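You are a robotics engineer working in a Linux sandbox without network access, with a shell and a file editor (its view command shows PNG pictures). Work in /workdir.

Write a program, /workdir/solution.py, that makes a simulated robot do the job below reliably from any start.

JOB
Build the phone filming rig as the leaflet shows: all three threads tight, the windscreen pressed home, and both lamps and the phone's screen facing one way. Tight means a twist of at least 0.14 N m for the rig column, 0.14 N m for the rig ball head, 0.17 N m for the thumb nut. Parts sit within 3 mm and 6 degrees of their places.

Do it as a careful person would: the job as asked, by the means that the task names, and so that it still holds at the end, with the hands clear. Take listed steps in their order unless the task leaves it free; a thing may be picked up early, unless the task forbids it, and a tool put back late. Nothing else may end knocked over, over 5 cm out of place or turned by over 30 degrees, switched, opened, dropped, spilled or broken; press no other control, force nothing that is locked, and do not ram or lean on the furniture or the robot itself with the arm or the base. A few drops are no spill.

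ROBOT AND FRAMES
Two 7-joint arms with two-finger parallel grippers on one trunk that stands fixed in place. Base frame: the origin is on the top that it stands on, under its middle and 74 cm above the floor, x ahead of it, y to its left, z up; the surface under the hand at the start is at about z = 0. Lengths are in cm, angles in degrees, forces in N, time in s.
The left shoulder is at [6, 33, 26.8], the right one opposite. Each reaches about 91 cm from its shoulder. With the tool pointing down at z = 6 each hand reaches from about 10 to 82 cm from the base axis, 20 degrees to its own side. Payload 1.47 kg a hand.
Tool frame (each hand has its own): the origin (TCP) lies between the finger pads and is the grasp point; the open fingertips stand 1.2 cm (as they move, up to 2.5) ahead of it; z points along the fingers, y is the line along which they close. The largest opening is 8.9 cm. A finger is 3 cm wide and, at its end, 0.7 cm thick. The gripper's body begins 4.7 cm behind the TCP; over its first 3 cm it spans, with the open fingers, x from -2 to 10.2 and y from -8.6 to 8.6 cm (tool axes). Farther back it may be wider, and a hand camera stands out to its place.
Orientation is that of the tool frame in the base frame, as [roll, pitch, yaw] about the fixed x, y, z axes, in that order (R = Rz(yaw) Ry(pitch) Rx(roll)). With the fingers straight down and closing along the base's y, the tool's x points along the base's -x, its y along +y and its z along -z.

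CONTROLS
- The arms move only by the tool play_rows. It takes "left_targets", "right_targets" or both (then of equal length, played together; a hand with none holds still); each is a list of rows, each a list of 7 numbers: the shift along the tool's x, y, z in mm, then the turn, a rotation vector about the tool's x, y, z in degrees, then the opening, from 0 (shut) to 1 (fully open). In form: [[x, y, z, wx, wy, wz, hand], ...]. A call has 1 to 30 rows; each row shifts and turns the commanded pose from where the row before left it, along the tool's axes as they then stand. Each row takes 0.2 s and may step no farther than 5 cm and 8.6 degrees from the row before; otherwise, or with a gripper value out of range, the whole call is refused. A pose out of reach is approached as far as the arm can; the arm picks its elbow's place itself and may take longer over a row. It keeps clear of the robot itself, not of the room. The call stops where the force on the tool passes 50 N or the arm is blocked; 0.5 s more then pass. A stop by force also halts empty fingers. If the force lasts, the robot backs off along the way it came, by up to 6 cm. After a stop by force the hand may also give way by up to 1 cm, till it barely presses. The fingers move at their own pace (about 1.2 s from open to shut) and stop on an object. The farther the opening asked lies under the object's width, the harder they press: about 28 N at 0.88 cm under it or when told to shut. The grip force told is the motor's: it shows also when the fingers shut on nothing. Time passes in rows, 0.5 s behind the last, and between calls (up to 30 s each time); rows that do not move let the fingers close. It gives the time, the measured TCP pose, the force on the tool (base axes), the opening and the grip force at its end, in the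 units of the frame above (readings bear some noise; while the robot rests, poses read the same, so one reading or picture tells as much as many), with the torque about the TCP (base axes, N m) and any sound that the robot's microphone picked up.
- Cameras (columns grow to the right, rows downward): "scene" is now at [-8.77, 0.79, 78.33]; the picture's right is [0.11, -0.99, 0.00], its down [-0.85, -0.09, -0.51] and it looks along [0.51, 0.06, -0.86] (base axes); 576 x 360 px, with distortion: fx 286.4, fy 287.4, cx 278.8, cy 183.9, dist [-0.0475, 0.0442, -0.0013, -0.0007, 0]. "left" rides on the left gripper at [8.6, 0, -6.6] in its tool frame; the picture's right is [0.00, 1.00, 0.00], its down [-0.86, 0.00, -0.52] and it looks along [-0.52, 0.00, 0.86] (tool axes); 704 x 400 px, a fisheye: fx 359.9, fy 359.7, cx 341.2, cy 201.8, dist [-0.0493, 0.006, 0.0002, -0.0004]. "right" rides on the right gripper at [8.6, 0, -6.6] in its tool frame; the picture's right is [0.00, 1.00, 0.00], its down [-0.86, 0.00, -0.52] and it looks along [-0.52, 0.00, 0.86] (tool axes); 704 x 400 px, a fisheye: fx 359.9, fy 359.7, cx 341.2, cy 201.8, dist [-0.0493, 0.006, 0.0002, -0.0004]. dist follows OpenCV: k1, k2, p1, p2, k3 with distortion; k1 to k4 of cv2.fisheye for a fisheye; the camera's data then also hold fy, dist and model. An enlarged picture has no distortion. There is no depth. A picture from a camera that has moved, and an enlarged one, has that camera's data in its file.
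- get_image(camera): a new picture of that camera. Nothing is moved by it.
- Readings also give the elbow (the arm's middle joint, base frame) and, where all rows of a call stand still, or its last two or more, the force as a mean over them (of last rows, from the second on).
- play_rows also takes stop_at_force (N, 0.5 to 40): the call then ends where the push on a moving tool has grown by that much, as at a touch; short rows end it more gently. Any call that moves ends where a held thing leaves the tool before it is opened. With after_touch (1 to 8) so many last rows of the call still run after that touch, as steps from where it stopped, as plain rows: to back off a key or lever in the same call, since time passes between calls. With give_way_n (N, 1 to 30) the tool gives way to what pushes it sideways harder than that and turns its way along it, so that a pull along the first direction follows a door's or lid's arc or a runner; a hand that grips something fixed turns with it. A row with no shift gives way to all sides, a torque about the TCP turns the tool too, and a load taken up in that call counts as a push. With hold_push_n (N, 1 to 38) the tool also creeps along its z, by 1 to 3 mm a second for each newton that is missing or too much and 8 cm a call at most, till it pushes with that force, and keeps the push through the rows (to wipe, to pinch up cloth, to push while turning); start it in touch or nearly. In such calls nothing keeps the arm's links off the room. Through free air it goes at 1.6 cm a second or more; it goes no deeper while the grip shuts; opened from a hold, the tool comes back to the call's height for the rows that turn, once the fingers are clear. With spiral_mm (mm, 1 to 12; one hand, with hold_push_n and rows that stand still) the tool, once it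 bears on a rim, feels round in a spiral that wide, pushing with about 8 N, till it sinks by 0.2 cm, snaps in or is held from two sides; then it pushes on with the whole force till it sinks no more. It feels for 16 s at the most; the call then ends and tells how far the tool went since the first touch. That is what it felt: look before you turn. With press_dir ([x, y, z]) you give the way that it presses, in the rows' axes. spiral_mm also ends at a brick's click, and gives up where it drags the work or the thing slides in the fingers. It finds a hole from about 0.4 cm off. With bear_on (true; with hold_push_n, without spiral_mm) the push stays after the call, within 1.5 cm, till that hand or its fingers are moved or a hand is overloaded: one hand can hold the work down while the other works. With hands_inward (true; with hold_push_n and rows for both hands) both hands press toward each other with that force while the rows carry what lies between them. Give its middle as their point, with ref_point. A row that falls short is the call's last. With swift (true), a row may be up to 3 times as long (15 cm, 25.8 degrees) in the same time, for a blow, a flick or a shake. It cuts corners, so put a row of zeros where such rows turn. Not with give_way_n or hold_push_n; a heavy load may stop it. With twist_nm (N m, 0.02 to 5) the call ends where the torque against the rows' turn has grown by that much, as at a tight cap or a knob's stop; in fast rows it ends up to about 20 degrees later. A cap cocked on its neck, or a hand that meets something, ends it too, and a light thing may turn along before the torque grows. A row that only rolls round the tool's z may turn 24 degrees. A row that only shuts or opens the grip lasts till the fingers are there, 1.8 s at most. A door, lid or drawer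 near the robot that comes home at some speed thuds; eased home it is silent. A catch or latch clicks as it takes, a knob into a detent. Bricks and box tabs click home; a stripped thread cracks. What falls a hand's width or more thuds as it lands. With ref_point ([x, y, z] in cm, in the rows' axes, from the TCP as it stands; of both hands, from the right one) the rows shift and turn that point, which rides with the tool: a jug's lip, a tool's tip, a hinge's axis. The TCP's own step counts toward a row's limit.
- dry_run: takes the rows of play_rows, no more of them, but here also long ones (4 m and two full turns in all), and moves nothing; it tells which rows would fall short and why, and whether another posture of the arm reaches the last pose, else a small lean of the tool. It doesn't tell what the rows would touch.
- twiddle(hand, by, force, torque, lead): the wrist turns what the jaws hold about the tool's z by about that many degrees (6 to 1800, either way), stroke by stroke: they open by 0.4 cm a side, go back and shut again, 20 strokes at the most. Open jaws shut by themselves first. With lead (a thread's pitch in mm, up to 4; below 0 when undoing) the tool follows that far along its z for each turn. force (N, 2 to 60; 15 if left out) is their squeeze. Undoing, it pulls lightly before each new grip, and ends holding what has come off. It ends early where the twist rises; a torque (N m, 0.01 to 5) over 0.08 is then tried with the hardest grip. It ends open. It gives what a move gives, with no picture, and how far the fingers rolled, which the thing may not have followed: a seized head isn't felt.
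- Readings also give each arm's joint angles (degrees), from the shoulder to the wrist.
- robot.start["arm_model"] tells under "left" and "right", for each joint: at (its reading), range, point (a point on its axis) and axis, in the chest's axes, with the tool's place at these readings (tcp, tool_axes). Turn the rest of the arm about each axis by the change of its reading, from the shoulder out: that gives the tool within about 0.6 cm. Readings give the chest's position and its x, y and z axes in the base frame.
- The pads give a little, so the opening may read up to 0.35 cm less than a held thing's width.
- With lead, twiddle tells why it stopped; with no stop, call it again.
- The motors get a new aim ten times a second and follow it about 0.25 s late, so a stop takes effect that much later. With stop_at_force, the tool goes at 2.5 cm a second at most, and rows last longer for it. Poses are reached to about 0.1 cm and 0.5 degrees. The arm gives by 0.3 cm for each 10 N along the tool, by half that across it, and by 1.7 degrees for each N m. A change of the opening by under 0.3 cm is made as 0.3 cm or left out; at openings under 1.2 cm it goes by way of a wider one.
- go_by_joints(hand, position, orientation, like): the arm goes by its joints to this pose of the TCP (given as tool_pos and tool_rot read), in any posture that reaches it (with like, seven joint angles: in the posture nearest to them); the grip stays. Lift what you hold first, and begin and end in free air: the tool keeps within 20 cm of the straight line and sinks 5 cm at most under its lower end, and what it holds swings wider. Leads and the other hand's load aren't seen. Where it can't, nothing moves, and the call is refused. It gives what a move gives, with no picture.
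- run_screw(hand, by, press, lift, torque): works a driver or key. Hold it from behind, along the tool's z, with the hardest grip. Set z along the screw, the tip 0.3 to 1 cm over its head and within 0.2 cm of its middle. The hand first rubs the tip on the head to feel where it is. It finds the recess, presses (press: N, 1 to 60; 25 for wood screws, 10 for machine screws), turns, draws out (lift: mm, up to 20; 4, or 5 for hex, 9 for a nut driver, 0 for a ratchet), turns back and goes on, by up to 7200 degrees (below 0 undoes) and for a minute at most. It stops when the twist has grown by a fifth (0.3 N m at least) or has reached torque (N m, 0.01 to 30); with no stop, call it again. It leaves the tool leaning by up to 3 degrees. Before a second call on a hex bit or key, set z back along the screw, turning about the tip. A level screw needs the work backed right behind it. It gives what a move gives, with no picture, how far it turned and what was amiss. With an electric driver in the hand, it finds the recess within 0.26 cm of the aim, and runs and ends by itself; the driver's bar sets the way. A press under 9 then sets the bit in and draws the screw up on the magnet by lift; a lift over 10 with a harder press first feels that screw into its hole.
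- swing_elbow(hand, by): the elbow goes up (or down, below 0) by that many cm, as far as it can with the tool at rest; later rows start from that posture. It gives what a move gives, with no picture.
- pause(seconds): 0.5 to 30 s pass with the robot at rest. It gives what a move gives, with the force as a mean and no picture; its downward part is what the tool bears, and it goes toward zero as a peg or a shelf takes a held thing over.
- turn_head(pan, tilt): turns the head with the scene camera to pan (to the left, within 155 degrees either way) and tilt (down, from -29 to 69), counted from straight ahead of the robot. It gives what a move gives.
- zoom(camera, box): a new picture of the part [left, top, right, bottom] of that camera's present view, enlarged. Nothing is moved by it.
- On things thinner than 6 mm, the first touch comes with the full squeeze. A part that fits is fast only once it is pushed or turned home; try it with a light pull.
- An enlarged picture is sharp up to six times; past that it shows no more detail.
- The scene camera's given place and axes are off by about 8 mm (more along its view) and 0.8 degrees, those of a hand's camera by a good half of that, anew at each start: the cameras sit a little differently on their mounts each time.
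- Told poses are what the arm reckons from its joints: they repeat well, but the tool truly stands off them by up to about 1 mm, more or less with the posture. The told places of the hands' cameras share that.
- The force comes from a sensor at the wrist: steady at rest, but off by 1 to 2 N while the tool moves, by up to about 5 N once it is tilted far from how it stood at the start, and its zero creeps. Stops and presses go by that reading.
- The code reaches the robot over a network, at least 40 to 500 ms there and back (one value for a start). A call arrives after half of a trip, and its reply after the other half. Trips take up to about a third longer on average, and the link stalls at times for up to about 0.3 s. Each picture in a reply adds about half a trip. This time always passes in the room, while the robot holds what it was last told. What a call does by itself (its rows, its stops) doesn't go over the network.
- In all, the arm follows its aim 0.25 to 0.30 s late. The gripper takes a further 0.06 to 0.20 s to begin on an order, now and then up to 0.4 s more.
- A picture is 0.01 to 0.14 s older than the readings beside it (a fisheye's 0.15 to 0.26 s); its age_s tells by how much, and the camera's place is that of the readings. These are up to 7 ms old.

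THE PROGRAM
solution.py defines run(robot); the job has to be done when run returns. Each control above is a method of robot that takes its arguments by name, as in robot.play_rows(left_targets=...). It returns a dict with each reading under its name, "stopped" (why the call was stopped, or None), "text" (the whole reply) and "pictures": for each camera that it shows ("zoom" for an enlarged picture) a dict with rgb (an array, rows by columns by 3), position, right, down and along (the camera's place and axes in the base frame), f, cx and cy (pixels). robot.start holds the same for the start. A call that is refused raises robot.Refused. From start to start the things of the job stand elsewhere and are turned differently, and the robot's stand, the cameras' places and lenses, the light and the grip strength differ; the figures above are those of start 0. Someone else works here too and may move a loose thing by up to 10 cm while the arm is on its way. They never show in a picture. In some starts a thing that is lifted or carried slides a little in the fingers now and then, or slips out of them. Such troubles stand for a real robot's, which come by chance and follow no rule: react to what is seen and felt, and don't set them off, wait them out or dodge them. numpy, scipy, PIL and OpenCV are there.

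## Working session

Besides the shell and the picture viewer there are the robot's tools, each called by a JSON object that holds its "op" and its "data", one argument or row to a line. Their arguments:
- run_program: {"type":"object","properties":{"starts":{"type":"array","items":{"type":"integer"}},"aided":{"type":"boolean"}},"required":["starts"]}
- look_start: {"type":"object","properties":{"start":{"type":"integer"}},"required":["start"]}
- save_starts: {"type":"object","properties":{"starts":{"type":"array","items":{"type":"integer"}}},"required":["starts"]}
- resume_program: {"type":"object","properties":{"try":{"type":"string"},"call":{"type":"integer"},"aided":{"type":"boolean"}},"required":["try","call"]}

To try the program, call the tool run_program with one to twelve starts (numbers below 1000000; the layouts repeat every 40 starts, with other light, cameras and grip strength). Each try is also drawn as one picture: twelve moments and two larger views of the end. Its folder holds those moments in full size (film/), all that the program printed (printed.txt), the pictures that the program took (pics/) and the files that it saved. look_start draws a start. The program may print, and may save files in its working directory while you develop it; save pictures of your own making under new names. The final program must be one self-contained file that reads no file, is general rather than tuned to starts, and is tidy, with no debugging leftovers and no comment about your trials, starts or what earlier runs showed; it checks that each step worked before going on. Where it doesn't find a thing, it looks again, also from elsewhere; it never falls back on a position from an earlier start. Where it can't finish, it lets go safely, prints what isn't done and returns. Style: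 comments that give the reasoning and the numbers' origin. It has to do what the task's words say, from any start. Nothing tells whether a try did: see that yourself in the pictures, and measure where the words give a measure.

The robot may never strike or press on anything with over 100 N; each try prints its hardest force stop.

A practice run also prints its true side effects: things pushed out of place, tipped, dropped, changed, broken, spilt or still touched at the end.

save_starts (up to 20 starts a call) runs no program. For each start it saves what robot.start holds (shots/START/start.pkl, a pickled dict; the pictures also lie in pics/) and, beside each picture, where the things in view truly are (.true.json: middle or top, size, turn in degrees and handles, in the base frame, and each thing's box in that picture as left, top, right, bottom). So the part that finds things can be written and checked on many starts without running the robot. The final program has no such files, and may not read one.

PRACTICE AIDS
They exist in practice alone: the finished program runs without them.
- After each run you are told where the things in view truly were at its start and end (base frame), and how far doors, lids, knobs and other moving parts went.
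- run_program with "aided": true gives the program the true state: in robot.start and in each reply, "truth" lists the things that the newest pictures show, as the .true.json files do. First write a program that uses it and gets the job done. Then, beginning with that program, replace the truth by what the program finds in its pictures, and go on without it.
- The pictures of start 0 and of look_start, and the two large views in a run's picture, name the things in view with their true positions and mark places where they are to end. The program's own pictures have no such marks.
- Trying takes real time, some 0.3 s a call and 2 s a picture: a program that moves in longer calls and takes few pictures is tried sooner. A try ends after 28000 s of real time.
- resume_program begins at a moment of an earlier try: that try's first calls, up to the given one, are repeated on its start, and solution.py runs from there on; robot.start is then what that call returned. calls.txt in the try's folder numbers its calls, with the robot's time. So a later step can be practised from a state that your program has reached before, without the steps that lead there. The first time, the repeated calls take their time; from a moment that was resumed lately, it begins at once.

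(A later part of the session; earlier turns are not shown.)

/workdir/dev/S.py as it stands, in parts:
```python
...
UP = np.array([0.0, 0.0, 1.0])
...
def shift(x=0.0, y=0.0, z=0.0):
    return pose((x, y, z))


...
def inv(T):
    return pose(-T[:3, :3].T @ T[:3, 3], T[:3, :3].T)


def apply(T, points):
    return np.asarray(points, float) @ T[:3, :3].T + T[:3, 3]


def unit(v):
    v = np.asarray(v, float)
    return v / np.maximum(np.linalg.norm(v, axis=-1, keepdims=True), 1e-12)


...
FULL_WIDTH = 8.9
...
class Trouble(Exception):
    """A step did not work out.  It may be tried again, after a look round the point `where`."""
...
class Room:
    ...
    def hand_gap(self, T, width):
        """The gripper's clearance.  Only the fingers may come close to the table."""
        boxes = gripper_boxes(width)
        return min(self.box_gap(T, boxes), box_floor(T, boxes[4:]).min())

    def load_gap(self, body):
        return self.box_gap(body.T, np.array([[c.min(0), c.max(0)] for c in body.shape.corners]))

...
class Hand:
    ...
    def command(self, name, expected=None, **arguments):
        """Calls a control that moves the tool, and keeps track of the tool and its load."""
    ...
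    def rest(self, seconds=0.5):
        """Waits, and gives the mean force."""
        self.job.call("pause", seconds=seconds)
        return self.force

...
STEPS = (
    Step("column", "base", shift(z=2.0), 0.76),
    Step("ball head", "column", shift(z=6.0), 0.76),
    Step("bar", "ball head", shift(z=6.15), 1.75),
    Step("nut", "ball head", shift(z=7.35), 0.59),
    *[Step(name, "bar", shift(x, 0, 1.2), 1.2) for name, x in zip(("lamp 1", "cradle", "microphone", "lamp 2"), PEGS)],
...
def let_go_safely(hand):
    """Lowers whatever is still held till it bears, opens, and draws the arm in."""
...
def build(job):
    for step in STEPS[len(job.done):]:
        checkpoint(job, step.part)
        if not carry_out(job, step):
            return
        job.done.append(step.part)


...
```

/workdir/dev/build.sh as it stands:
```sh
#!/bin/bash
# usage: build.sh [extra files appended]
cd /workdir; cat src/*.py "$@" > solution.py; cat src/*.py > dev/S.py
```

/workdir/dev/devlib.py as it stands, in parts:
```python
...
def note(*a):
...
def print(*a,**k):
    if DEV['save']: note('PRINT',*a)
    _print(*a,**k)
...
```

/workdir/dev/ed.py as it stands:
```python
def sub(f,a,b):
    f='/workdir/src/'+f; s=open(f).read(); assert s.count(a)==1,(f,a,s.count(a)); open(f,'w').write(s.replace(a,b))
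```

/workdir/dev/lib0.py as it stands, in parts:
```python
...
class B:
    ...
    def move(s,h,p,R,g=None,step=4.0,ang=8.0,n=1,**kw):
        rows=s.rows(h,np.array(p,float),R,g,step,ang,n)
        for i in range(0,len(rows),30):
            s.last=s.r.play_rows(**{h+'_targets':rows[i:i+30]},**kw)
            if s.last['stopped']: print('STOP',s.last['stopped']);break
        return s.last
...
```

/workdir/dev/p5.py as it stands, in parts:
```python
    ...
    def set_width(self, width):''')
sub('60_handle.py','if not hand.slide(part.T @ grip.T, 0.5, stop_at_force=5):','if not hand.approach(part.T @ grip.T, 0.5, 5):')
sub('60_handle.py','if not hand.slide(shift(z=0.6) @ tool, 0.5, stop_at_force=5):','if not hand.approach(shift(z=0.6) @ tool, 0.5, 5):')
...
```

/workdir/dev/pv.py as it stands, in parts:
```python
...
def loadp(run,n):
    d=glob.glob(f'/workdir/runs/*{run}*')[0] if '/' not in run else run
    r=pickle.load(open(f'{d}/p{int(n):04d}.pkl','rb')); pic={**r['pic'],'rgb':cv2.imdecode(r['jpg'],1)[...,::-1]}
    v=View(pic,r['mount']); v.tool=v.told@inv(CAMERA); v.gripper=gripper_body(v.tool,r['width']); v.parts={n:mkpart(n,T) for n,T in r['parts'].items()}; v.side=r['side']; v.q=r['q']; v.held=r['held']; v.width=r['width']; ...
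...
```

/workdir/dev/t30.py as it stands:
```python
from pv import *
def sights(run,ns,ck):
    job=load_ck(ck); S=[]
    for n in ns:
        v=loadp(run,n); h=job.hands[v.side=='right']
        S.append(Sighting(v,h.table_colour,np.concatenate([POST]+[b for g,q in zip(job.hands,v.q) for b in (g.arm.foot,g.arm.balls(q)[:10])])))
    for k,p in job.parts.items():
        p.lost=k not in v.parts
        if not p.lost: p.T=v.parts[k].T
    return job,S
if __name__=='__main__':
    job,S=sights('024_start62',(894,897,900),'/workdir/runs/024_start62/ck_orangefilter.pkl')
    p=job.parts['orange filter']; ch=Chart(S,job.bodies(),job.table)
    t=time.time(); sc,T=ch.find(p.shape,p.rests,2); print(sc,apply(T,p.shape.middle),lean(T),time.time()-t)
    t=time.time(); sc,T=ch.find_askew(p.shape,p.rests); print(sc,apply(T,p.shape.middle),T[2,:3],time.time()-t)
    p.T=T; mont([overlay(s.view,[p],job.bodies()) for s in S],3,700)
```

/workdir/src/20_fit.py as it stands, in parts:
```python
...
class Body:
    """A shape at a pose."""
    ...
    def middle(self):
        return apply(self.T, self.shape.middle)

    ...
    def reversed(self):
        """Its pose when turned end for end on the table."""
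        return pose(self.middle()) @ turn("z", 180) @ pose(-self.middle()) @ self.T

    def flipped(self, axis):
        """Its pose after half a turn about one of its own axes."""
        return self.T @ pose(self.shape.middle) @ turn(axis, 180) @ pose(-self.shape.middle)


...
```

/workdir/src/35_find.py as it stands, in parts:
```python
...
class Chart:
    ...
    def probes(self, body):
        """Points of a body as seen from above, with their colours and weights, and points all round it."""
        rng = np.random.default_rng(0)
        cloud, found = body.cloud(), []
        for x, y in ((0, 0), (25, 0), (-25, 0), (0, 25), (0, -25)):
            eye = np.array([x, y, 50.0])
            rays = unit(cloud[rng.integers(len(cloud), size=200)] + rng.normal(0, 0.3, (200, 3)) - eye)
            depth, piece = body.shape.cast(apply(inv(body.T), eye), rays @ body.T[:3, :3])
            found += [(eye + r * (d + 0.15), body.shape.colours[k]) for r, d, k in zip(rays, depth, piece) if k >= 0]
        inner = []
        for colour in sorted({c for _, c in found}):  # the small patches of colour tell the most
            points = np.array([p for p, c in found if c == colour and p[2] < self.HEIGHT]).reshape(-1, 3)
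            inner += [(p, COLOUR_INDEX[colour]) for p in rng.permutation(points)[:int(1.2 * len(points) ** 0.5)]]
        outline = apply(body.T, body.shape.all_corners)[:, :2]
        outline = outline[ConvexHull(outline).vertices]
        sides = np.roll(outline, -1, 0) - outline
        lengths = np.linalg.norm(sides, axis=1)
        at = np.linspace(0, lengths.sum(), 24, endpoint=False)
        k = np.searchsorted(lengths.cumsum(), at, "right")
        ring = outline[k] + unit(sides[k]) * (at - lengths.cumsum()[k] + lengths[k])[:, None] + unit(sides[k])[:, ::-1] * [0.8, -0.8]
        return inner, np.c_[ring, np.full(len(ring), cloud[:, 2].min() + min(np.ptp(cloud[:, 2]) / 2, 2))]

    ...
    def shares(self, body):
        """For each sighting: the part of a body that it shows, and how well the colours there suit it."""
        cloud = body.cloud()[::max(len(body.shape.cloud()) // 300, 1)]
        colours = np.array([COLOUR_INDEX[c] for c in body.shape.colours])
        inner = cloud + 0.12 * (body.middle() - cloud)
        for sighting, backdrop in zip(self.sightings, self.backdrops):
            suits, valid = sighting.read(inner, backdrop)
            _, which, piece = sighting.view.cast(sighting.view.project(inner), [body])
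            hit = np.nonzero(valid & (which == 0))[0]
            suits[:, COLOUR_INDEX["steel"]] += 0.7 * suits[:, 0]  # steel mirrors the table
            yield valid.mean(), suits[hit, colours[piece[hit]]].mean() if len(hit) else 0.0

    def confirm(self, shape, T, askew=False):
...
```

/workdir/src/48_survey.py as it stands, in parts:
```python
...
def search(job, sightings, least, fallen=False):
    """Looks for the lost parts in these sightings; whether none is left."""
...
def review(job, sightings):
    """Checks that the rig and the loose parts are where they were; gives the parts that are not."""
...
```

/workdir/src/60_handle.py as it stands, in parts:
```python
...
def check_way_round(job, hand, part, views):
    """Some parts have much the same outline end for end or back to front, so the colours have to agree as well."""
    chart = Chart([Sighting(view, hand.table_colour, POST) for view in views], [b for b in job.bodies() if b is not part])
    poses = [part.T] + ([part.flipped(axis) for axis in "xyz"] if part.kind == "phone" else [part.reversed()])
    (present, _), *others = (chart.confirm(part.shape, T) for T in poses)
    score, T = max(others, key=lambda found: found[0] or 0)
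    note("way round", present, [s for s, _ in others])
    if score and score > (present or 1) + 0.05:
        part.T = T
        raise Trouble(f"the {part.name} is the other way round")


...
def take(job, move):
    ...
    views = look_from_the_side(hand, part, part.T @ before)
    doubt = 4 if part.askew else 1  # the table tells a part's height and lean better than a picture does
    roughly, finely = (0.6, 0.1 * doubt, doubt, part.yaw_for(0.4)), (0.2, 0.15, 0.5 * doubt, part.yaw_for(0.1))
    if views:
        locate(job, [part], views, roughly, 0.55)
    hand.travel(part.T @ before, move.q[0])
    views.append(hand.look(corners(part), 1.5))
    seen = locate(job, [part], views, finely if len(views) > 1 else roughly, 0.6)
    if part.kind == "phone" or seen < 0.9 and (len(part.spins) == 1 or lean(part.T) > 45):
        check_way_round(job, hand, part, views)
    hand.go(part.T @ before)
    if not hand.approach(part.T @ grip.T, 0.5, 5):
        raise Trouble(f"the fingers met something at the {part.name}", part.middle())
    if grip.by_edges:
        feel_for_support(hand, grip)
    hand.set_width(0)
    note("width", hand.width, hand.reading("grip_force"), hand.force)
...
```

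```bash
cd /workdir; export OMP_NUM_THREADS=1 OPENBLAS_NUM_THREADS=1; (python3 dev/sv.py 0 8 > /tmp/sv_a.txt 2>&1 &) ; sleep 8; cd dev; cat > p1.py <<'E'
from ed import sub
sub('35_find.py','''            yield valid.mean(), suits[hit, colours[piece[hit]]].mean() if len(hit) else 0.0
''','''            colour = colours[piece[hit]]
            weights = np.bincount(colour)[colour] ** -0.5  # the small patches of colour tell the most
            yield valid.mean(), np.average(suits[hit, colour], weights=weights) if len(hit) else 0.0
''')
sub('35_find.py','''        for colour in sorted({c for _, c in found}):  # the small patches of colour tell the most
''','''        for colour in sorted({c for _, c in found}):  # a big patch of colour tells little more than a small one
''')
E
python3 p1.py; cd ..; python3 dev/sv.py 0 8 > /tmp/sv_b.txt 2>&1; sleep 5; grep -v "^   " /tmp/sv_a.txt; echo; cat /tmp/sv_b.txt | cut -c1-230
```

```text
81 True 0.5 True False 17s 0.80 0.98 0.84 0.72 0.99 0.78 0.94 0.98 0.53 0.99 0.85 0.90 0.79 0.97 0.90
82 True 0.0 True True 14s 0.82 1.04 0.78 0.76 0.98 0.77 0.92 0.92 0.92 0.99 0.82 0.86 0.70 0.99 0.86
84 True 0.7 True True 14s 0.77 1.03 0.71 0.77 0.97 0.82 0.94 0.96 0.94 0.98 0.86 0.89 0.89 0.95 0.89
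90 True 1.1 True True 15s 0.76 0.95 0.72 0.76 0.95 0.80 0.89 1.00 0.94 0.99 0.83 0.82 0.81 0.98 0.84
95 True 1.4 True True 14s 0.90 0.98 0.70 0.82 1.00 0.87 0.94 0.98 0.87 0.99 0.91 0.85 0.79 1.00 0.91
101 True 0.6 True True 15s 0.80 1.00 0.75 0.70 0.91 0.75 0.95 0.99 0.97 1.00 0.86 0.87 0.88 0.99 0.84
104 True 0.5 True True 14s 0.88 0.96 0.75 0.63 0.99 0.82 0.94 0.90 0.91 1.00 0.87 0.93 0.90 1.00 0.86
110 True 0.7 True True 15s 0.77 0.91 0.78 0.82 0.96 0.83 0.94 0.94 0.96 1.00 0.86 0.84 0.87 0.96 0.91

81 True 0.5 True False 17s 0.80 0.98 0.84 0.72 0.98 0.75 0.87 0.97 0.53 0.99 0.81 0.89 0.76 0.97 0.90
    bas 0.1/0 col 0.2/0 bal 0.1/0 bar 0.1/0 nut 0.1/0 lam 0.1/0 cra 0.0/0 mic 0.2/0 lamp 2 LOST win 0.1/0 whi 0.1/0 pho 0.1/0 ora 0.1/0 0.1/0 0.1/0 1.1/1
82 True 0.0 True True 14s 0.82 1.04 0.78 0.76 0.98 0.71 0.84 0.90 0.91 0.99 0.79 0.86 0.68 0.99 0.84
    bas 0.1/0 col 0.5/0 bal 0.1/0 bar 0.1/0 nut 0.1/0 lam 0.1/0 cra 0.1/0 mic 0.1/0 lam 0.1/0 win 0.0/0 whi 0.1/0 pho 0.1/0 ora 0.1/0 0.1/1 0.1/0 5.5/1
84 True 0.7 True True 14s 0.77 1.03 0.71 0.77 0.97 0.80 0.87 0.96 0.94 0.98 0.80 0.89 0.87 0.95 0.89
    bas 0.1/0 col 0.1/0 bal 0.1/0 bar 0.1/0 nut 0.1/0 lam 0.1/0 cra 0.1/0 mic 0.1/-1 lam 0.1/0 win 0.2/1 whi 0.1/0 pho 0.1/0 ora 0.1/0 0.2/1 0.1/0 6.8/2
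90 True 1.1 True True 15s 0.76 0.95 0.72 0.76 0.95 0.76 0.82 1.00 0.93 0.99 0.78 0.81 0.77 0.98 0.84
    bas 0.1/0 col 0.1/0 bal 0.2/0 bar 0.1/0 nut 0.1/0 lam 0.1/-1 cra 0.1/0 mic 0.1/3 lam 0.1/0 win 0.1/0 whi 0.1/0 pho 0.1/0 ora 0.1/0 0.3/1 0.1/0 4.2/5
95 True 1.4 True True 15s 0.90 0.98 0.70 0.82 0.99 0.85 0.87 0.98 0.86 0.99 0.84 0.80 0.79 1.00 0.91
    bas 0.2/0 col 0.2/0 bal 0.1/0 bar 0.2/0 nut 0.2/0 lam 0.2/0 cra 0.1/0 mic 0.1/0 lam 0.1/0 win 0.1/0 whi 0.2/0 pho 0.2/0 ora 0.2/0 0.3/0 0.2/0 5.6/2
101 True 0.6 True True 15s 0.80 1.00 0.75 0.70 0.92 0.72 0.87 0.99 0.95 1.00 0.82 0.87 0.86 0.99 0.84
    bas 0.1/0 col 0.2/0 bal 0.1/0 bar 0.2/0 nut 0.1/0 lam 0.0/0 cra 0.1/0 mic 0.1/-2 lam 0.1/0 win 0.0/0 whi 0.0/0 pho 0.1/0 ora 0.0/0 0.3/0 0.0/0 1.8/2
104 True 0.5 True True 15s 0.88 0.96 0.75 0.63 0.98 0.79 0.86 0.86 0.89 1.00 0.84 0.93 0.89 1.00 0.86
    bas 0.1/0 col 0.1/0 bal 0.2/0 bar 0.0/0 nut 0.1/0 lam 0.2/0 cra 0.1/0 mic 0.1/0 lam 0.1/0 win 0.1/0 whi 0.1/0 pho 0.1/0 ora 0.1/0 0.2/0 0.1/0 9.6/0
110 True 0.7 True True 15s 0.77 0.91 0.78 0.82 0.96 0.80 0.87 0.94 0.94 1.00 0.84 0.83 0.87 0.96 0.91
    bas 0.2/0 col 0.1/0 bal 0.2/0 bar 0.2/0 nut 0.2/0 lam 0.2/0 cra 0.2/0 mic 0.2/-1 lam 0.2/0 win 0.2/0 whi 0.1/0 pho 0.1/0 ora 0.1/0 0.5/0 0.1/0 1.8/0
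```

```bash
cd /workdir; cat > dev/t33.py <<'E'
from t30 import *
job,S=sights('026_start44',(829,832,835),'/workdir/runs/026_start44/ck_phone.pkl')
review(job,S)
p=job.parts['phone']; t=time.time(); print(search(job,S,.6,True),p.T[:3,3].round(2),time.time()-t)
for run,ns in (('026_start44',(813,816)),('026_start44',(992,996))):
    V=[loadp(run,n) for n in ns]; job,_=sights(run,ns,'/workdir/runs/026_start44/ck_phone.pkl'); p=job.parts['phone']; p.T=loadp(run,ns[1]+6).parts['phone'].T
    try: check_way_round(job,job.hands[1],p,V)
    except Trouble as e: print(e)
job,S=sights('024_start62',(894,897,900),'/workdir/runs/024_start62/ck_orangefilter.pkl'); review(job,S)
p=job.parts['orange filter']; t=time.time(); print(search(job,S,.6,True),p.T[:3,3].round(2),time.time()-t)
E
export OMP_NUM_THREADS=1 OPENBLAS_NUM_THREADS=1; python3 dev/t33.py | cut -c1-150; cat dev/t31.py dev/fake.py
```

```text
[807 0] review rig 0.79
[807 0] review orange filter 0.51
[807 0] search phone 0.86 [ 45.25 -27.75 2.63] 0.03
True [ 45.25 -27.75   2.63] 1.2906970977783203
[807 0] way round 0.98 [np.float64(0.4668712731247378), np.float64(0.9206310375985483), np.float64(0.46362936207188704)]
[807 0] way round 0.60 [np.float64(0.8981162356949627), np.float64(0.6135964673735532), np.float64(0.9445796663623516)]
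the phone is the other way round
[872 0] review rig 0.68
[872 0] search orange filter 0.99 [ 42.72 -26.64 2.82] 90.07
True [ 42.72 -26.64   2.82] 0.9004149436950684
"""t31.py layout part... : fake drops in each rest pose"""
from fake import *
def drop(n,name,k,seed,verbose=False):
    DEV['quiet']=not verbose; DEV['n']=0; LOG.clear(); r=Kin(n); job=r.job=truth_job(n,r); t=time.time()
    for h in job.hands: r.q[h.side]=PARKED.copy()
    job.readings=r.sync()
    for h in job.hands: h.T=h.told()
    choose_bar_yaw(job); step=[s for s in STEPS if s.part==name][0]
    for s in STEPS[:STEPS.index(step)]:
        p=job.parts[s.part]; p.T=place_of(job,s); p.on=job.parts[s.on]; job.done.append(s.part)
        if s.part=='nut': fb(job,None)
    p=job.parts[name]; rng=np.random.default_rng(seed+n); room=job.hands[0].room(without=[p],planning=True)
    if k>=len(p.rests): return
    for i in range(500):
        T=shift(*(p.T[:2,3]+rng.normal(0,7,2)))@turn('z',rng.uniform(0,360))@p.rests[k]
        if room.load_gap(Body(p.shape,T))>.3 and job.table[tuple(((T[:2,3]-GRID[0,0])/CELL).astype(int))]: break
    p.T=T; ok=carry_out(job,step); s=''
    for l in LOG:
        w=l.split('] ',1)[1].split()
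        if w[0] in('FIT','SHIFT'):
            i=[x in('left','right') for x in w].index(True); s+=' %s%s:%s%.1f'%('>' if w[0]=='SHIFT' else '',''.join(x[:3] for x in w[1:i])[:4],w[i][0].upper(),float(w[i+1]))
        elif w[0] in('PRINT','SHORT','REFUSED'):
            m=' {'+' '.join(w[1:]).replace('Fitting the ','').replace('there is ','')[:60]+'}'
            if not s.endswith(m): s+=m
    m=job.move
    offl._print(n,name,'up',p.rests[k][2,:3].round(1),T[:2,3].round(),'OK' if ok else 'FAIL','%.0fs'%(time.time()-t),s,np.degrees(m.q[1]).round() if m else '',flush=True)
def ffs(hand,grip): pass
offl.feel_for_support=ffs; offl.ATTEMPTS=1
if __name__=='__main__':
    for n in sys.argv[1].split(','):
        for name in sys.argv[2:]:
            for k in range(6): drop(int(n),name,k,k)
"""kinematic fake: fake.py layouts..."""
import offl
from offl import *
class Kin(FakeRobot):
    def __init__(s,n):
        super().__init__(n); s.r={k:v for k,v in s.start.items() if k not in('pictures',)}; s.arm={h:Arm(s.start,h) for h in('left','right')}; s.r['t']=0; s.job=None; s.bad=[]
        s.q={h:np.radians(s.r[h+'_joint angles']) for h in s.arm}; s.sync()
    def sync(s,**k):
        for h,a in s.arm.items():
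            T=a.forward(s.q[h][None])[0][0]; s.r[h+'_tool_pos']=T[:3,3].tolist(); s.r[h+'_tool_rot']=Rotation.from_matrix(T[:3,:3]).as_euler('xyz',degrees=True).tolist(); s.r[h+'_joint angles']=np.degrees(s.q[h]).tolist()
        return {**s.r,'stopped':None,'text':'',**k}
    def dry_run(s,**k): return dict(text='ok')
    def pause(s,seconds): s.r['t']+=seconds+.3; return s.sync()
    def go_by_joints(s,hand,position,orientation,like):
        T=pose(position,Rotation.from_euler('xyz',orientation,degrees=True).as_matrix()); q,ok=s.arm[hand].descend(T[None],np.radians(like)[None],6)
        o='left' if hand=='right' else 'right'; ob=s.arm[o].balls(s.q[o])
        for u in np.linspace(0,1,12)[1:]:
            qq=s.q[hand]+(q[0]-s.q[hand])*u; TT=s.arm[hand].forward(qq[None])[0][0]
            if min(ball_gap(s.arm[hand].balls(qq)[1:],ob),(box_distance(apply(inv(TT),ob[:,:3]),gripper_boxes(5)).min(1)-ob[:,3]).min())<5: raise s.Refused('other arm')
        s.r['t']+=1.5+abs(q[0]-s.q[hand]).max(); s.q[hand]=q[0]; return s.sync()
    def play_rows(s,**k):
        for h,a in s.arm.items():
            rows=k.get(h+'_targets')
            if rows:
                T=a.forward(s.q[h][None])[0][0]; q=s.q[h][None]
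                for i,r in enumerate(rows):
                    T=T@twist_pose(np.array(r[:6])/ROW_UNITS)
                    if i%6==5 or i==len(rows)-1:
                        q,ok=a.descend(T[None],q,6)
                        if not ok[0]: s.bad.append('short'); note('SHORT',h,T[:3,3],np.degrees(q[0]).round())
                s.q[h]=q[0]; w=rows[-1][6]*FULL_WIDTH; hand=s.job.hands[h=='right']
                s.r[h+'_width']=max(w,s.job.move.grip.width) if s.job.move and s.job.move.hand is hand else w; s.r['t']+=.2*len(rows)+.8
        return s.sync()
class DummyFit:
    def __init__(s,views,body,*a): s.T=body.T; s.quality=s.newest=1.; s.count=0
class DV: pass
def zoom(s,c,h):
    v=DV(); v.gripper=gripper_body(s.T,s.width); v.eye=(s.T@CAMERA)[:3,3]; s.job.robot.r['t']+=1.5; return v
def fasten(job,step,hand,goal):
    p=hand.held
    if p.name in THREADS:
        hand.go(shift(z=1.2)@goal@inv(hand.hold)); wind_back(hand,-170); turn_held(hand,320); wind_back(hand,0)
    else: hand.go(goal@inv(hand.hold))
    open_hand(hand); p.T=goal; draw_back(hand,p)
def fb(job,hand): job.parts['bar'].T=job.parts['bar'].T@turn('z',-8)
def la(job,p): note('LOOK AGAIN')
offl.Fit=DummyFit; Hand.zoom=zoom; offl.screw_on=offl.press_on=offl.set_in=fasten; offl.find_bar_again=fb; offl.look_again=la
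_pd=offl.put_down
def pd(job,hand,goal,q):
    _s=Hand.slide
    def sl(s,g,step=2.,**o): return _s(s,shift(z=.5)@g if o.get('stop_at_force')==2.5 else g,step,**o)
    Hand.slide=sl
    try: _pd(job,hand,goal,q)
    finally: Hand.slide=_s
offl.put_down=pd
offl.print=lambda *a: note('PRINT',*a)
def one(n,verbose=False):
    DEV['quiet']=not verbose; DEV['n']=0; LOG.clear(); r=Kin(n); job=r.job=truth_job(n,r); t=time.time()
    for h in job.hands: r.q[h.side]=PARKED.copy()
    job.readings=r.sync()
    for h in job.hands: h.T=h.told()
    choose_bar_yaw(job); build(job)
    for h in job.hands: let_go_safely(h)
    s=''
    for l in LOG:
        w=l.split('] ',1)[1].split()
        if w[0] in('FIT','SHIFT'):
            i=[x in('left','right') for x in w].index(True); s+=' %s%s:%s%.1f'%('>' if w[0]=='SHIFT' else '',''.join(x[:3] for x in w[1:i])[:4],w[i][0].upper(),float(w[i+1]))
        elif w[0] in('PRINT','SHORT','REFUSED'):
            m=' {'+' '.join(w[1:]).replace('Fitting the ','').replace('there is ','')[:50]+'}'
            if not s.endswith(m): s+=m
    _print(n,'OK' if len(job.done)==12 else 'FAIL','%.0fs'%(time.time()-t),'yaw%d'%job.bar_yaw,s,flush=True); return job
_print=offl._print
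if __name__=='__main__':
    for n in sys.argv[1:]: one(int(n),len(sys.argv)==2 and 'V' in os.environ)
```

```bash
cd /workdir/dev && cat > p1.py <<'E'
from ed import sub
sub('60_handle.py','''    poses = [part.T] + ([part.flipped(axis) for axis in "xyz"] if part.kind == "phone" else [part.reversed()])
''','''    poses = [part.T, part.reversed()]
    if part.kind == "phone":  # only the lenses on its back tell which end is its top
        poses[1:] = [part.flipped(axis) for axis in ("zy" if apply(inv(part.T), views[0].eye)[1] > 3 else "z")]
''')
sub('60_handle.py','''(present or 1) + 0.05:''','''(present or 1) + 0.04:''')
sub('60_handle.py','''    if part.kind == "phone" or seen < 0.9 and''','''    if part.kind == "phone" and part.failed or seen < 0.9 and''')
E
python3 p1.py; cd ..; cat > dev/drop.py <<'E'

DROPS={}; RNG=np.random.default_rng(0)
_take=take
def take(job,move):
    _take(job,move); part,hand=move.part,move.hand
    if DROPS.get(part.name,0)>0:
        DROPS[part.name]-=1
        if DROPS[part.name]%2: return
        d=unit(unit((move.goal-part.T)[:3,3]*[1,1,0])*RNG.uniform(.3,1.5)+UP); v=RNG.uniform(1.2,2.8); n=6; k=RNG.integers(1,4)
        room=hand.room()
        for i in range(1,n+1):
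            T=shift(*(d*v*i))@hand.T
            if min(room.hand_gap(T,hand.grip.open),room.load_gap(Body(part.shape,T@hand.hold)))<1: d=UP; v=1.0
        row=list(hand.T[:3,:3].T@d*v*10)+[0,0,0]
        hand.held=None; part.lost=True; part.T=shift(*(d*v*(k+1)))@part.T
        hand.command('play_rows',**{hand.side+'_targets':[row+[0 if i<k else hand.grip.open/FULL_WIDTH] for i in range(n)]}); hand.opening=hand.grip.open/FULL_WIDTH
        note('DEVDROP',part.name,d,v,k); hand.rest(1)
        raise Trouble(f'the {part.name} was dropped on purpose',part.middle())
def finish(job):
    try: build(job)
    finally:
        for hand in job.hands: let_go_safely(hand)
        print('done',len(job.done))
E
cat > dev/e22.py <<'E'

_run=run
def run(robot):
    global RNG
    RNG=np.random.default_rng(int(abs(sum(robot.start['left_tool_pos'])+sum(robot.start['right_tool_pos']))*100)+SEED)
    for s in STEPS:
        if RNG.random()<PDROP: DROPS[s.part]=1+(s.part in('column','ball head','windscreen') and RNG.random()<.5)
    note('DROPS',DROPS); _run(robot)
SEED=0; PDROP=.45
E
dev/build.sh dev/devlib.py dev/drop.py dev/e22.py; export OMP_NUM_THREADS=1 OPENBLAS_NUM_THREADS=1; cat >> dev/fake.py <<'E'
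E
sed -i 's/^offl.put_down=pd/offl.put_down=pd; offl.check_way_round=lambda *a: None/' dev/fake.py; (python3 dev/fake.py $(seq 0 2 39) > /tmp/fk_a.txt 2>&1 &); timeout 570 python3 dev/fake.py $(seq 1 2 39) > /tmp/fk_b.txt 2>&1; cat /tmp/fk_a.txt /tmp/fk_b.txt | cut -c1-330
```

```text
0 OK 35s yaw-89  >col:R2.0 col:R0.1 >balh:L2.0 balh:L0.1 >win:R3.0 bar:L1.5 nut:R1.3 lam1:R0.4 cra:L0.5 mic:L0.1 lam2:L1.4 win:R0.3 whif:L2.0 pho:R0.2 oraf:R1.9
2 OK 81s yaw-91  >col:L3.7 >col:R2.2 col:R0.1 >balh:R2.2 balh:L0.1 >nut:L3.2 >mic:L0.2 >lam2:L1.0 >win:R2.4 bar:L1.3 nut:R0.7 lam1:R0.2 cra:L0.2 mic:L0.3 lam2:L0.6 win:R0.3 whif:R2.9 pho:R0.2 oraf:R2.2
4 OK 54s yaw-92  >col:L3.5 col:L0.1 >balh:L3.9 >balh:R2.1 balh:L0.1 >nut:R0.9 >win:L2.4 bar:L1.9 nut:R0.8 lam1:R0.3 cra:L0.4 mic:R0.3 lam2:R0.9 win:L0.3 whif:L2.0 pho:R0.2 oraf:R1.9
6 OK 47s yaw-89  >col:L3.6 col:L0.1 >balh:L1.9 balh:L0.1 >cra:L1.1 >mic:L2.5 >win:R9.0 >win:L3.2 bar:R1.2 nut:R1.4 lam1:R0.4 cra:L0.3 mic:L1.9 lam2:R0.6 win:L0.3 whif:L2.0 pho:R0.2 oraf:R1.9
8 OK 42s yaw-88  >col:L2.0 col:L0.1 >balh:R2.2 balh:L0.1 >lam2:L0.7 >win:L4.6 >win:L2.4 bar:R1.3 nut:R0.9 lam1:L0.6 cra:R0.6 mic:R0.6 lam2:L0.6 win:L0.4 whif:R2.3 pho:R0.2 oraf:R1.9
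10 OK 59s yaw-96  >col:R2.1 col:L0.1 >balh:L3.5 >balh:R2.4 balh:L0.1 >mic:R0.2 >win:L3.2 >win:L3.0 >bar:R4.6 bar:L1.6 nut:R1.2 lam1:R0.6 cra:R0.1 mic:L0.1 lam2:R1.5 win:R1.0 whif:R3.0 pho:R0.2 oraf:R2.3
12 OK 68s yaw-80  >col:L3.9 col:L0.1 >balh:L6.5 >balh:L2.0 balh:L0.1 >nut:L1.4 >cra:R0.2 >mic:R1.1 >win:L3.4 >win:L2.9 bar:L3.4 nut:L0.9 lam1:L2.4 cra:R0.2 mic:L0.2 lam2:R0.6 win:R0.3 whif:L2.0 pho:L0.2 oraf:L1.8
14 OK 39s yaw-102  >col:R3.4 col:R0.1 >balh:R2.2 balh:R0.1 >nut:R1.2 >win:R2.9 >win:L2.9 bar:L4.0 nut:R1.0 >lam1:R1.0 lam1:L0.3 cra:L0.4 mic:L0.6 lam2:R0.4 win:L0.4 whif:L2.0 pho:R0.2 oraf:R1.9
16 OK 39s yaw-89  >col:L2.1 col:L0.1 >balh:R6.3 >balh:R2.2 balh:L0.1 >win:L2.9 bar:L5.3 nut:R0.7 lam1:L0.3 cra:R0.1 mic:R0.1 lam2:R0.4 win:L0.3 whif:L2.0 pho:R0.2 oraf:R1.9
18 OK 35s yaw-98  >col:L3.5 col:L0.6 >balh:R2.5 balh:R0.1 >mic:R1.9 >win:L3.5 >win:L3.3 bar:L3.0 nut:R2.5 lam1:R1.6 cra:L0.3 mic:R0.1 lam2:R1.4 win:L0.3 whif:L2.0 pho:R0.2 oraf:R1.9
20 OK 36s yaw-86  >col:L4.7 >col:L2.4 col:R0.1 >balh:R2.1 balh:R0.1 >cra:L1.6 >win:R2.3 bar:R2.9 nut:L0.8 lam1:L1.0 cra:R0.3 mic:L0.1 lam2:R0.7 win:R0.3 whif:R2.3 pho:R0.2 oraf:R1.9
1 OK 55s yaw-88  >col:R3.3 col:L0.2 >balh:R1.9 balh:L0.1 >nut:R1.3 >cra:R2.4 >mic:R0.1 >lam2:R2.6 >win:L4.3 >win:L2.6 bar:R4.7 nut:L0.7 lam1:L0.8 cra:L0.1 mic:L0.2 lam2:R0.8 win:L0.3 whif:R3.8 pho:R0.4 oraf:R2.8
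3 OK 51s yaw-89  >col:R2.3 col:R0.1 >balh:L1.8 balh:L0.1 >nut:L0.8 >cra:R0.5 >mic:R0.8 >win:L2.9 >win:R2.7 bar:R3.0 nut:L0.7 lam1:L0.4 cra:R0.4 mic:R0.1 lam2:L2.4 win:L0.3 whif:R2.3 pho:R0.2 oraf:R1.9
5 OK 59s yaw-86  >col:L3.2 col:L0.4 >balh:L1.9 balh:L0.1 >nut:R1.1 >lam1:L0.8 >cra:L0.5 >win:R5.4 >win:L3.6 >bar:L5.5 bar:R1.5 nut:L0.8 lam1:L0.3 cra:L0.3 mic:L0.2 lam2:L0.6 win:L0.3 whif:L2.0 pho:R0.2 oraf:R1.9
7 OK 65s yaw-93  >col:L2.0 col:R0.1 >balh:L5.8 >balh:L2.1 balh:L0.2 >nut:L1.3 >win:R3.1 bar:L2.3 nut:L0.8 lam1:L3.3 cra:L0.4 mic:L0.1 lam2:R0.5 win:R0.4 whif:L2.1 pho:L0.2 oraf:R1.8
9 OK 36s yaw-92  >col:R2.2 col:R0.1 >balh:L2.0 balh:R0.1 >lam2:L1.3 >win:L2.5 >win:L2.3 >bar:L7.1 bar:R1.3 nut:L1.1 lam1:L1.5 cra:R0.2 mic:L2.2 lam2:L0.5 win:L0.3 whif:R2.3 pho:R0.2 oraf:R1.9
11 OK 76s yaw-86  >col:L2.7 col:L0.2 >balh:L3.0 balh:L0.1 >cra:L0.5 >lam2:R2.6 >win:L4.5 >win:L4.0 >bar:L3.3 bar:L1.8 nut:R3.0 lam1:L1.4 cra:L0.3 mic:R0.1 lam2:R0.6 win:L0.3 whif:L2.0 pho:R0.2 oraf:L1.8
13 OK 33s yaw-83  >col:L2.4 col:L0.1 >balh:L2.6 balh:L0.1 >nut:L0.9 >win:R2.2 bar:R1.3 nut:L0.8 lam1:L0.4 cra:R0.9 mic:L0.1 lam2:L1.8 win:R0.3 whif:R2.3 pho:R0.2 oraf:R1.9
15 OK 42s yaw-92  >col:R2.0 col:L0.1 >balh:L5.8 >balh:L1.9 balh:L0.1 >win:L2.8 >win:R2.3 bar:L1.3 nut:L0.8 lam1:R0.3 cra:R0.2 mic:R0.3 lam2:R3.0 win:R0.4 whif:R2.1 pho:R0.3 oraf:R1.8
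17 OK 75s yaw-92  >col:R3.1 >col:R2.4 col:R0.1 >balh:L1.9 balh:R0.1 >lam1:R0.9 >cra:L1.2 >win:R9.3 >win:L2.8 bar:R1.3 nut:L0.7 lam1:L0.3 cra:R0.3 mic:R0.1 lam2:R1.0 win:L0.3 whif:R2.1 pho:R0.3 oraf:R1.9
19 OK 42s yaw-89  >col:R3.0 >col:R2.3 col:R0.1 >balh:L2.1 balh:R0.1 >mic:L2.0 >win:L3.0 bar:L1.5 nut:L0.8 lam1:R0.8 cra:R0.2 mic:L1.4 lam2:L1.6 win:L0.5 whif:L2.0 pho:R0.2 oraf:R1.9
```

```bash
cd /workdir; export OMP_NUM_THREADS=1 OPENBLAS_NUM_THREADS=1; (nohup python3 dev/fake.py $(seq 21 2 39) > /tmp/fk_b.txt 2>&1 &)
```

```text
(no output)
```

{"op": "run_program", "data": {
  "starts": [216,209,212,205,215,202]
}}

```text
start 216: the program ran to its end; ended at 2569 s after 1385 calls; force stops 0; side effects: none; picture: runs/027_start216/film.png
truly, at the start (base frame, cm): cross bar middle [24.0, 42.5, 1.2], turned -121.0 degrees; video lamp middle [55.8, -31.9, 3.4], turned -106.0 degrees; white lamp filter middle [37.0, -29.0, 4.8], turned -90.0 degrees; video lamp middle [52.0, 5.0, 3.4], turned 151.0 degrees; orange lamp filter middle [41.0, -29.0, 4.8], turned -90.0 degrees; phone cradle middle [50.9, -17.2, 3.5], turned -155.0 degrees; teal phone middle [45.5, -29.0, 8.0], turned -90.0 degrees; rig microphone middle [26.2, 4.8, 3.8], turned 117.0 degrees; rig column middle [38.7, 24.6, 1.2], turned 131.0 degrees; rig ball head middle [16.9, 21.8, 1.9], turned -54.0 degrees; thumb nut middle [19.8, 8.9, 1.1], turned 171.0 degrees; foam windscreen middle [26.7, -7.9, 1.7], turned 172.0 degrees; leaflet middle [69.3, 6.4, 13.3], turned -90.0 degrees; weighted rig base middle [37.5, 5.5, 1.4], turned -90.0 degrees
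truly, at the end (base frame, cm): cross bar middle [37.5, 5.5, 15.3], turned -100.0 degrees; video lamp middle [34.9, -8.8, 18.7], turned -99.0 degrees; white lamp filter middle [48.6, 35.7, 0.2], turned -12.0 degrees; video lamp middle [39.8, 19.8, 18.7], turned -103.0 degrees; orange lamp filter middle [41.0, -29.0, 4.8], turned -90.0 degrees; phone cradle middle [38.6, 11.7, 18.8], turned -100.0 degrees; teal phone middle [45.5, -29.0, 8.0], turned -90.0 degrees; rig microphone middle [36.4, -0.8, 19.1], turned 173.0 degrees; rig column middle [37.4, 5.5, 5.4], turned -128.0 degrees; rig ball head middle [37.2, 5.9, 12.0], turned 128.0 degrees; thumb nut middle [37.4, 5.5, 16.4], turned 122.0 degrees; foam windscreen middle [36.4, -0.8, 22.2], turned 174.0 degrees
Fitting the column: the column was dropped on purpose.
Fitting the ball head: the ball head slipped.
Fitting the bar: the windscreen was dropped on purpose.
Fitting the bar: the bar was dropped on purpose.
Fitting the bar: the bar slipped.
Fitting the nut: the nut was dropped on purpose.
Fitting the cradle: the cradle was dropped on purpose.
Fitting the microphone: the microphone was dropped on purpose.
Fitting the white filter: the white filter doesn't go into its seat.
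While recovering: a pose is out of reach.
While recovering: a pose is out of reach.
While recovering: a pose is out of reach.
Not done: white filter, phone, orange filter.

start 209: the program ran to its end; ended at 1953 s after 1131 calls; force stops 0; side effects: none; picture: runs/027_start209/film.png
truly, at the start (base frame, cm): cross bar middle [20.1, 29.4, 1.2], turned -108.0 degrees; video lamp middle [12.2, -6.1, 3.4], turned -17.0 degrees; white lamp filter middle [37.0, -39.0, 4.8], turned -90.0 degrees; video lamp middle [14.8, -23.2, 3.4], turned -44.0 degrees; orange lamp filter middle [41.0, -39.0, 4.8], turned -90.0 degrees; phone cradle middle [42.1, -51.2, 3.5], turned 123.0 degrees; teal phone middle [45.5, -39.0, 8.0], turned -90.0 degrees; rig microphone middle [26.0, -28.9, 3.8], turned 151.0 degrees; rig column middle [34.6, 24.5, 1.2], turned -53.0 degrees; rig ball head middle [21.6, -7.3, 1.9], turned 160.0 degrees; thumb nut middle [44.2, 16.5, 1.1], turned -22.0 degrees; foam windscreen middle [48.5, 7.8, 1.7], turned -126.0 degrees; weighted rig base middle [37.5, -4.5, 1.4], turned -90.0 degrees; leaflet middle [68.0, -11.4, 13.3], turned -92.0 degrees
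truly, at the end (base frame, cm): cross bar middle [37.5, -4.5, 15.3], turned -100.0 degrees; video lamp middle [39.9, 9.8, 18.6], turned -100.0 degrees; white lamp filter middle [38.9, 9.9, 20.5], turned -100.0 degrees; video lamp middle [34.8, -18.8, 18.7], turned -101.0 degrees; orange lamp filter middle [33.8, -18.6, 20.5], turned -101.0 degrees; phone cradle middle [38.6, 1.7, 18.8], turned -101.0 degrees; teal phone middle [38.6, 1.7, 24.9], turned -101.0 degrees; rig microphone middle [36.3, -10.8, 19.1], turned -10.0 degrees; rig column middle [37.5, -4.5, 5.4], turned 63.0 degrees; rig ball head middle [37.9, -4.3, 12.0], turned 21.0 degrees; thumb nut middle [37.5, -4.5, 16.4], turned -13.0 degrees; foam windscreen middle [36.3, -10.8, 22.2], turned -36.0 degrees
Fitting the column: the column isn't where it was.
Fitting the bar: the windscreen isn't where it was.
Fitting the bar: the bar was dropped on purpose.
Fitting the bar: the bar slipped.
Fitting the lamp 1: the lamp 1 was dropped on purpose.
Fitting the lamp 1: the lamp 1 isn't where it was.
Fitting the microphone: the microphone was dropped on purpose.
The rig is built.

start 212: the program ran to its end; ended at 1104 s after 623 calls; force stops 0; side effects: none; picture: runs/027_start212/film.png
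truly, at the start (base frame, cm): cross bar middle [29.4, 40.7, 1.2], turned -92.0 degrees; video lamp middle [16.7, 11.4, 3.4], turned 102.0 degrees; white lamp filter middle [37.0, -19.0, 4.8], turned -90.0 degrees; video lamp middle [57.9, -15.6, 3.4], turned 153.0 degrees; orange lamp filter middle [41.0, -19.0, 4.8], turned -90.0 degrees; phone cradle middle [35.7, -0.3, 3.5], turned -139.0 degrees; teal phone middle [45.5, -19.0, 8.0], turned -90.0 degrees; rig microphone middle [11.5, -15.8, 3.8], turned -35.0 degrees; rig column middle [47.1, 39.7, 1.2], turned 151.0 degrees; rig ball head middle [15.3, 44.5, 1.9], turned -102.0 degrees; thumb nut middle [36.3, 36.6, 1.1], turned -165.0 degrees; foam windscreen middle [25.5, -17.8, 1.7], turned -167.0 degrees; weighted rig base middle [37.5, 15.5, 1.4], turned -90.0 degrees; leaflet middle [64.4, 21.6, 13.3], turned -80.0 degrees
truly, at the end (base frame, cm): cross bar middle [29.9, 38.5, 1.2], turned -91.0 degrees; video lamp middle [16.7, 11.4, 3.4], turned 102.0 degrees; white lamp filter middle [37.0, -19.0, 4.8], turned -90.0 degrees; video lamp middle [57.9, -15.6, 3.4], turned 153.0 degrees; orange lamp filter middle [41.0, -19.0, 4.8], turned -90.0 degrees; phone cradle middle [58.1, -30.2, 3.5], turned 30.0 degrees; teal phone middle [45.5, -19.0, 8.0], turned -90.0 degrees; rig microphone middle [14.5, -12.4, 3.8], turned -34.0 degrees; rig column middle [37.4, 15.6, 5.4], turned 63.0 degrees; rig ball head middle [37.8, 15.8, 12.0], turned 39.0 degrees; thumb nut middle [51.6, 52.8, 1.1], turned -107.0 degrees; foam windscreen middle [26.9, -5.1, 2.4], turned -53.0 degrees
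Fitting the column: the column was dropped on purpose.
Fitting the bar: the nut was dropped on purpose.
Fitting the bar: the cradle was dropped on purpose.
Fitting the bar: the microphone was dropped on purpose.
Fitting the bar: the windscreen isn't where it was.
Fitting the bar: the bar was dropped on purpose.
Fitting the bar: no hand can bring the bar to its place.
Not done: bar, nut, lamp 1, cradle, microphone, lamp 2, windscreen, white filter, phone, orange filter.

start 205: the program ran to its end; ended at 809 s after 441 calls; force stops 0; side effects: none; picture: runs/027_start205/film.png
truly, at the start (base frame, cm): cross bar middle [21.0, 32.2, 1.2], turned 69.0 degrees; video lamp middle [52.6, -14.8, 3.4], turned 58.0 degrees; white lamp filter middle [37.0, -29.0, 4.8], turned -90.0 degrees; video lamp middle [41.9, -9.2, 3.4], turned -19.0 degrees; orange lamp filter middle [41.0, -29.0, 4.8], turned -90.0 degrees; phone cradle middle [34.5, -13.0, 3.5], turned 82.0 degrees; teal phone middle [45.5, -29.0, 8.0], turned -90.0 degrees; rig microphone middle [48.9, 8.0, 3.8], turned 174.0 degrees; rig column middle [32.5, 25.1, 1.2], turned -174.0 degrees; rig ball head middle [46.5, 24.8, 1.9], turned -179.0 degrees; thumb nut middle [31.9, 18.5, 1.1], turned 88.0 degrees; foam windscreen middle [43.9, -19.2, 1.7], turned -79.0 degrees; weighted rig base middle [37.5, 5.5, 1.4], turned -90.0 degrees; leaflet middle [68.2, -2.0, 13.3], turned -86.0 degrees
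truly, at the end (base frame, cm): cross bar middle [21.0, 32.2, 1.2], turned 69.0 degrees; video lamp middle [52.6, -14.8, 3.4], turned 58.0 degrees; white lamp filter middle [37.0, -29.0, 4.8], turned -90.0 degrees; video lamp middle [41.9, -3.0, 2.1], turned -27.0 degrees; orange lamp filter middle [41.0, -29.0, 4.8], turned -90.0 degrees; phone cradle middle [20.0, -2.0, 3.5], turned 90.0 degrees; teal phone middle [45.5, -29.0, 8.0], turned -90.0 degrees; rig microphone middle [48.9, 8.0, 3.8], turned 174.0 degrees; rig column middle [37.5, 5.5, 5.4], turned 50.0 degrees; rig ball head middle [37.9, 5.3, 12.0], turned -29.0 degrees; thumb nut middle [48.4, 26.9, 1.1], turned 88.0 degrees; foam windscreen middle [43.9, -19.2, 1.7], turned -79.0 degrees
Fitting the bar: the lamp 1 was dropped on purpose.
Fitting the bar: the lamp 1 isn't where it was.
Fitting the bar: the lamp 1 isn't where it was.
Fitting the bar: the lamp 1 isn't where it was.
Fitting the bar: the lamp 1 isn't where it was.
Fitting the bar: the lamp 1 isn't where it was.
Not done: bar, nut, lamp 1, cradle, microphone, lamp 2, windscreen, white filter, phone, orange filter.

start 215: the program ran to its end; ended at 2186 s after 1053 calls; force stops 0; side effects: none; picture: runs/027_start215/film.png
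truly, at the start (base frame, cm): cross bar middle [40.6, -8.1, 1.2], turned 170.0 degrees; video lamp middle [55.2, -52.7, 3.4], turned -179.0 degrees; white lamp filter middle [37.0, -59.0, 4.8], turned -90.0 degrees; video lamp middle [10.0, -56.9, 3.4], turned 5.0 degrees; orange lamp filter middle [41.0, -59.0, 4.8], turned -90.0 degrees; phone cradle middle [46.5, -46.7, 3.5], turned -98.0 degrees; teal phone middle [45.5, -59.0, 8.0], turned -90.0 degrees; rig microphone middle [36.2, -48.6, 3.8], turned 61.0 degrees; rig column middle [53.8, -23.1, 1.2], turned -37.0 degrees; rig ball head middle [12.3, -4.0, 1.9], turned -24.0 degrees; thumb nut middle [48.1, 8.5, 1.1], turned 84.0 degrees; foam windscreen middle [25.3, -19.4, 1.7], turned -14.0 degrees; weighted rig base middle [37.5, -24.5, 1.4], turned -90.0 degrees; leaflet middle [70.0, -23.0, 13.3], turned -92.0 degrees
truly, at the end (base frame, cm): cross bar middle [37.4, -24.5, 15.3], turned 81.0 degrees; video lamp middle [39.7, -10.2, 18.7], turned -99.0 degrees; white lamp filter middle [31.8, -37.3, 0.2], turned -61.0 degrees; video lamp middle [34.9, -38.8, 18.7], turned -100.0 degrees; orange lamp filter middle [41.0, -59.0, 4.8], turned -90.0 degrees; phone cradle middle [38.5, -18.2, 18.8], turned -100.0 degrees; teal phone middle [45.5, -59.0, 8.0], turned -90.0 degrees; rig microphone middle [36.4, -30.8, 19.1], turned 80.0 degrees; rig column middle [37.5, -24.5, 5.4], turned 151.0 degrees; rig ball head middle [37.9, -24.6, 12.0], turned -13.0 degrees; thumb nut middle [37.5, -24.5, 16.4], turned 37.0 degrees; foam windscreen middle [36.4, -30.8, 22.2], turned 53.0 degrees
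Fitting the column: the column was dropped on purpose.
Fitting the bar: the windscreen was dropped on purpose.
Fitting the bar: the bar was dropped on purpose.
Fitting the nut: the nut was dropped on purpose.
Fitting the cradle: the cradle was dropped on purpose.
Fitting the white filter: the white filter was dropped on purpose.
Fitting the white filter: no hand can bring the white filter to its place.
Fitting the white filter: no hand can bring the white filter to its place.
Fitting the white filter: no hand can bring the white filter to its place.
Fitting the white filter: no hand can bring the white filter to its place.
Fitting the white filter: no hand can bring the white filter to its place.
Not done: white filter, phone, orange filter.

start 202: the program ran to its end; ended at 1759 s after 908 calls; force stops 0; side effects: none; picture: runs/027_start202/film.png
truly, at the start (base frame, cm): cross bar middle [45.9, 32.7, 1.2], turned -20.0 degrees; video lamp middle [26.0, -16.2, 3.4], turned 140.0 degrees; white lamp filter middle [32.0, -39.0, 4.8], turned -90.0 degrees; video lamp middle [46.5, -8.9, 3.4], turned -90.0 degrees; orange lamp filter middle [36.0, -39.0, 4.8], turned -90.0 degrees; phone cradle middle [16.1, -4.9, 3.5], turned -162.0 degrees; teal phone middle [40.5, -39.0, 8.0], turned -90.0 degrees; rig microphone middle [34.2, -14.7, 3.8], turned 104.0 degrees; rig column middle [33.1, -24.0, 1.2], turned -84.0 degrees; rig ball head middle [40.7, 12.3, 1.9], turned -120.0 degrees; thumb nut middle [-0.1, 11.8, 1.1], turned -54.0 degrees; foam windscreen middle [48.9, -28.5, 1.7], turned -67.0 degrees; leaflet middle [63.7, 0.9, 13.3], turned -91.0 degrees; weighted rig base middle [32.5, -4.5, 1.4], turned -90.0 degrees
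truly, at the end (base frame, cm): cross bar middle [32.5, -4.6, 15.3], turned -96.0 degrees; video lamp middle [19.9, 6.6, 3.4], turned 180.0 degrees; white lamp filter middle [32.0, -39.0, 4.8], turned -90.0 degrees; video lamp middle [46.1, -17.3, 2.9], turned 157.0 degrees; orange lamp filter middle [36.0, -39.0, 4.8], turned -90.0 degrees; phone cradle middle [16.1, -4.9, 3.5], turned -162.0 degrees; teal phone middle [40.5, -39.0, 8.0], turned -90.0 degrees; rig microphone middle [44.5, 8.5, 3.8], turned 150.0 degrees; rig column middle [32.5, -4.5, 5.4], turned -31.0 degrees; rig ball head middle [32.6, -4.1, 12.0], turned 80.0 degrees; thumb nut middle [32.5, -4.5, 16.4], turned -89.0 degrees; foam windscreen middle [54.5, -31.9, 2.4], turned -85.0 degrees
Fitting the column: the column was dropped on purpose.
Fitting the ball head: the ball head was dropped on purpose.
Fitting the bar: the nut was dropped on purpose.
Fitting the lamp 1: the lamp 1 was dropped on purpose.
Fitting the lamp 1: the fingers missed the lamp 1.
Fitting the lamp 1: the fingers missed the lamp 1.
Fitting the lamp 1: the fingers missed the lamp 1.
Fitting the lamp 1: the fingers missed the lamp 1.
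Fitting the lamp 1: the fingers missed the lamp 1.
Not done: lamp 1, cradle, microphone, lamp 2, windscreen, white filter, phone, orange filter.
```

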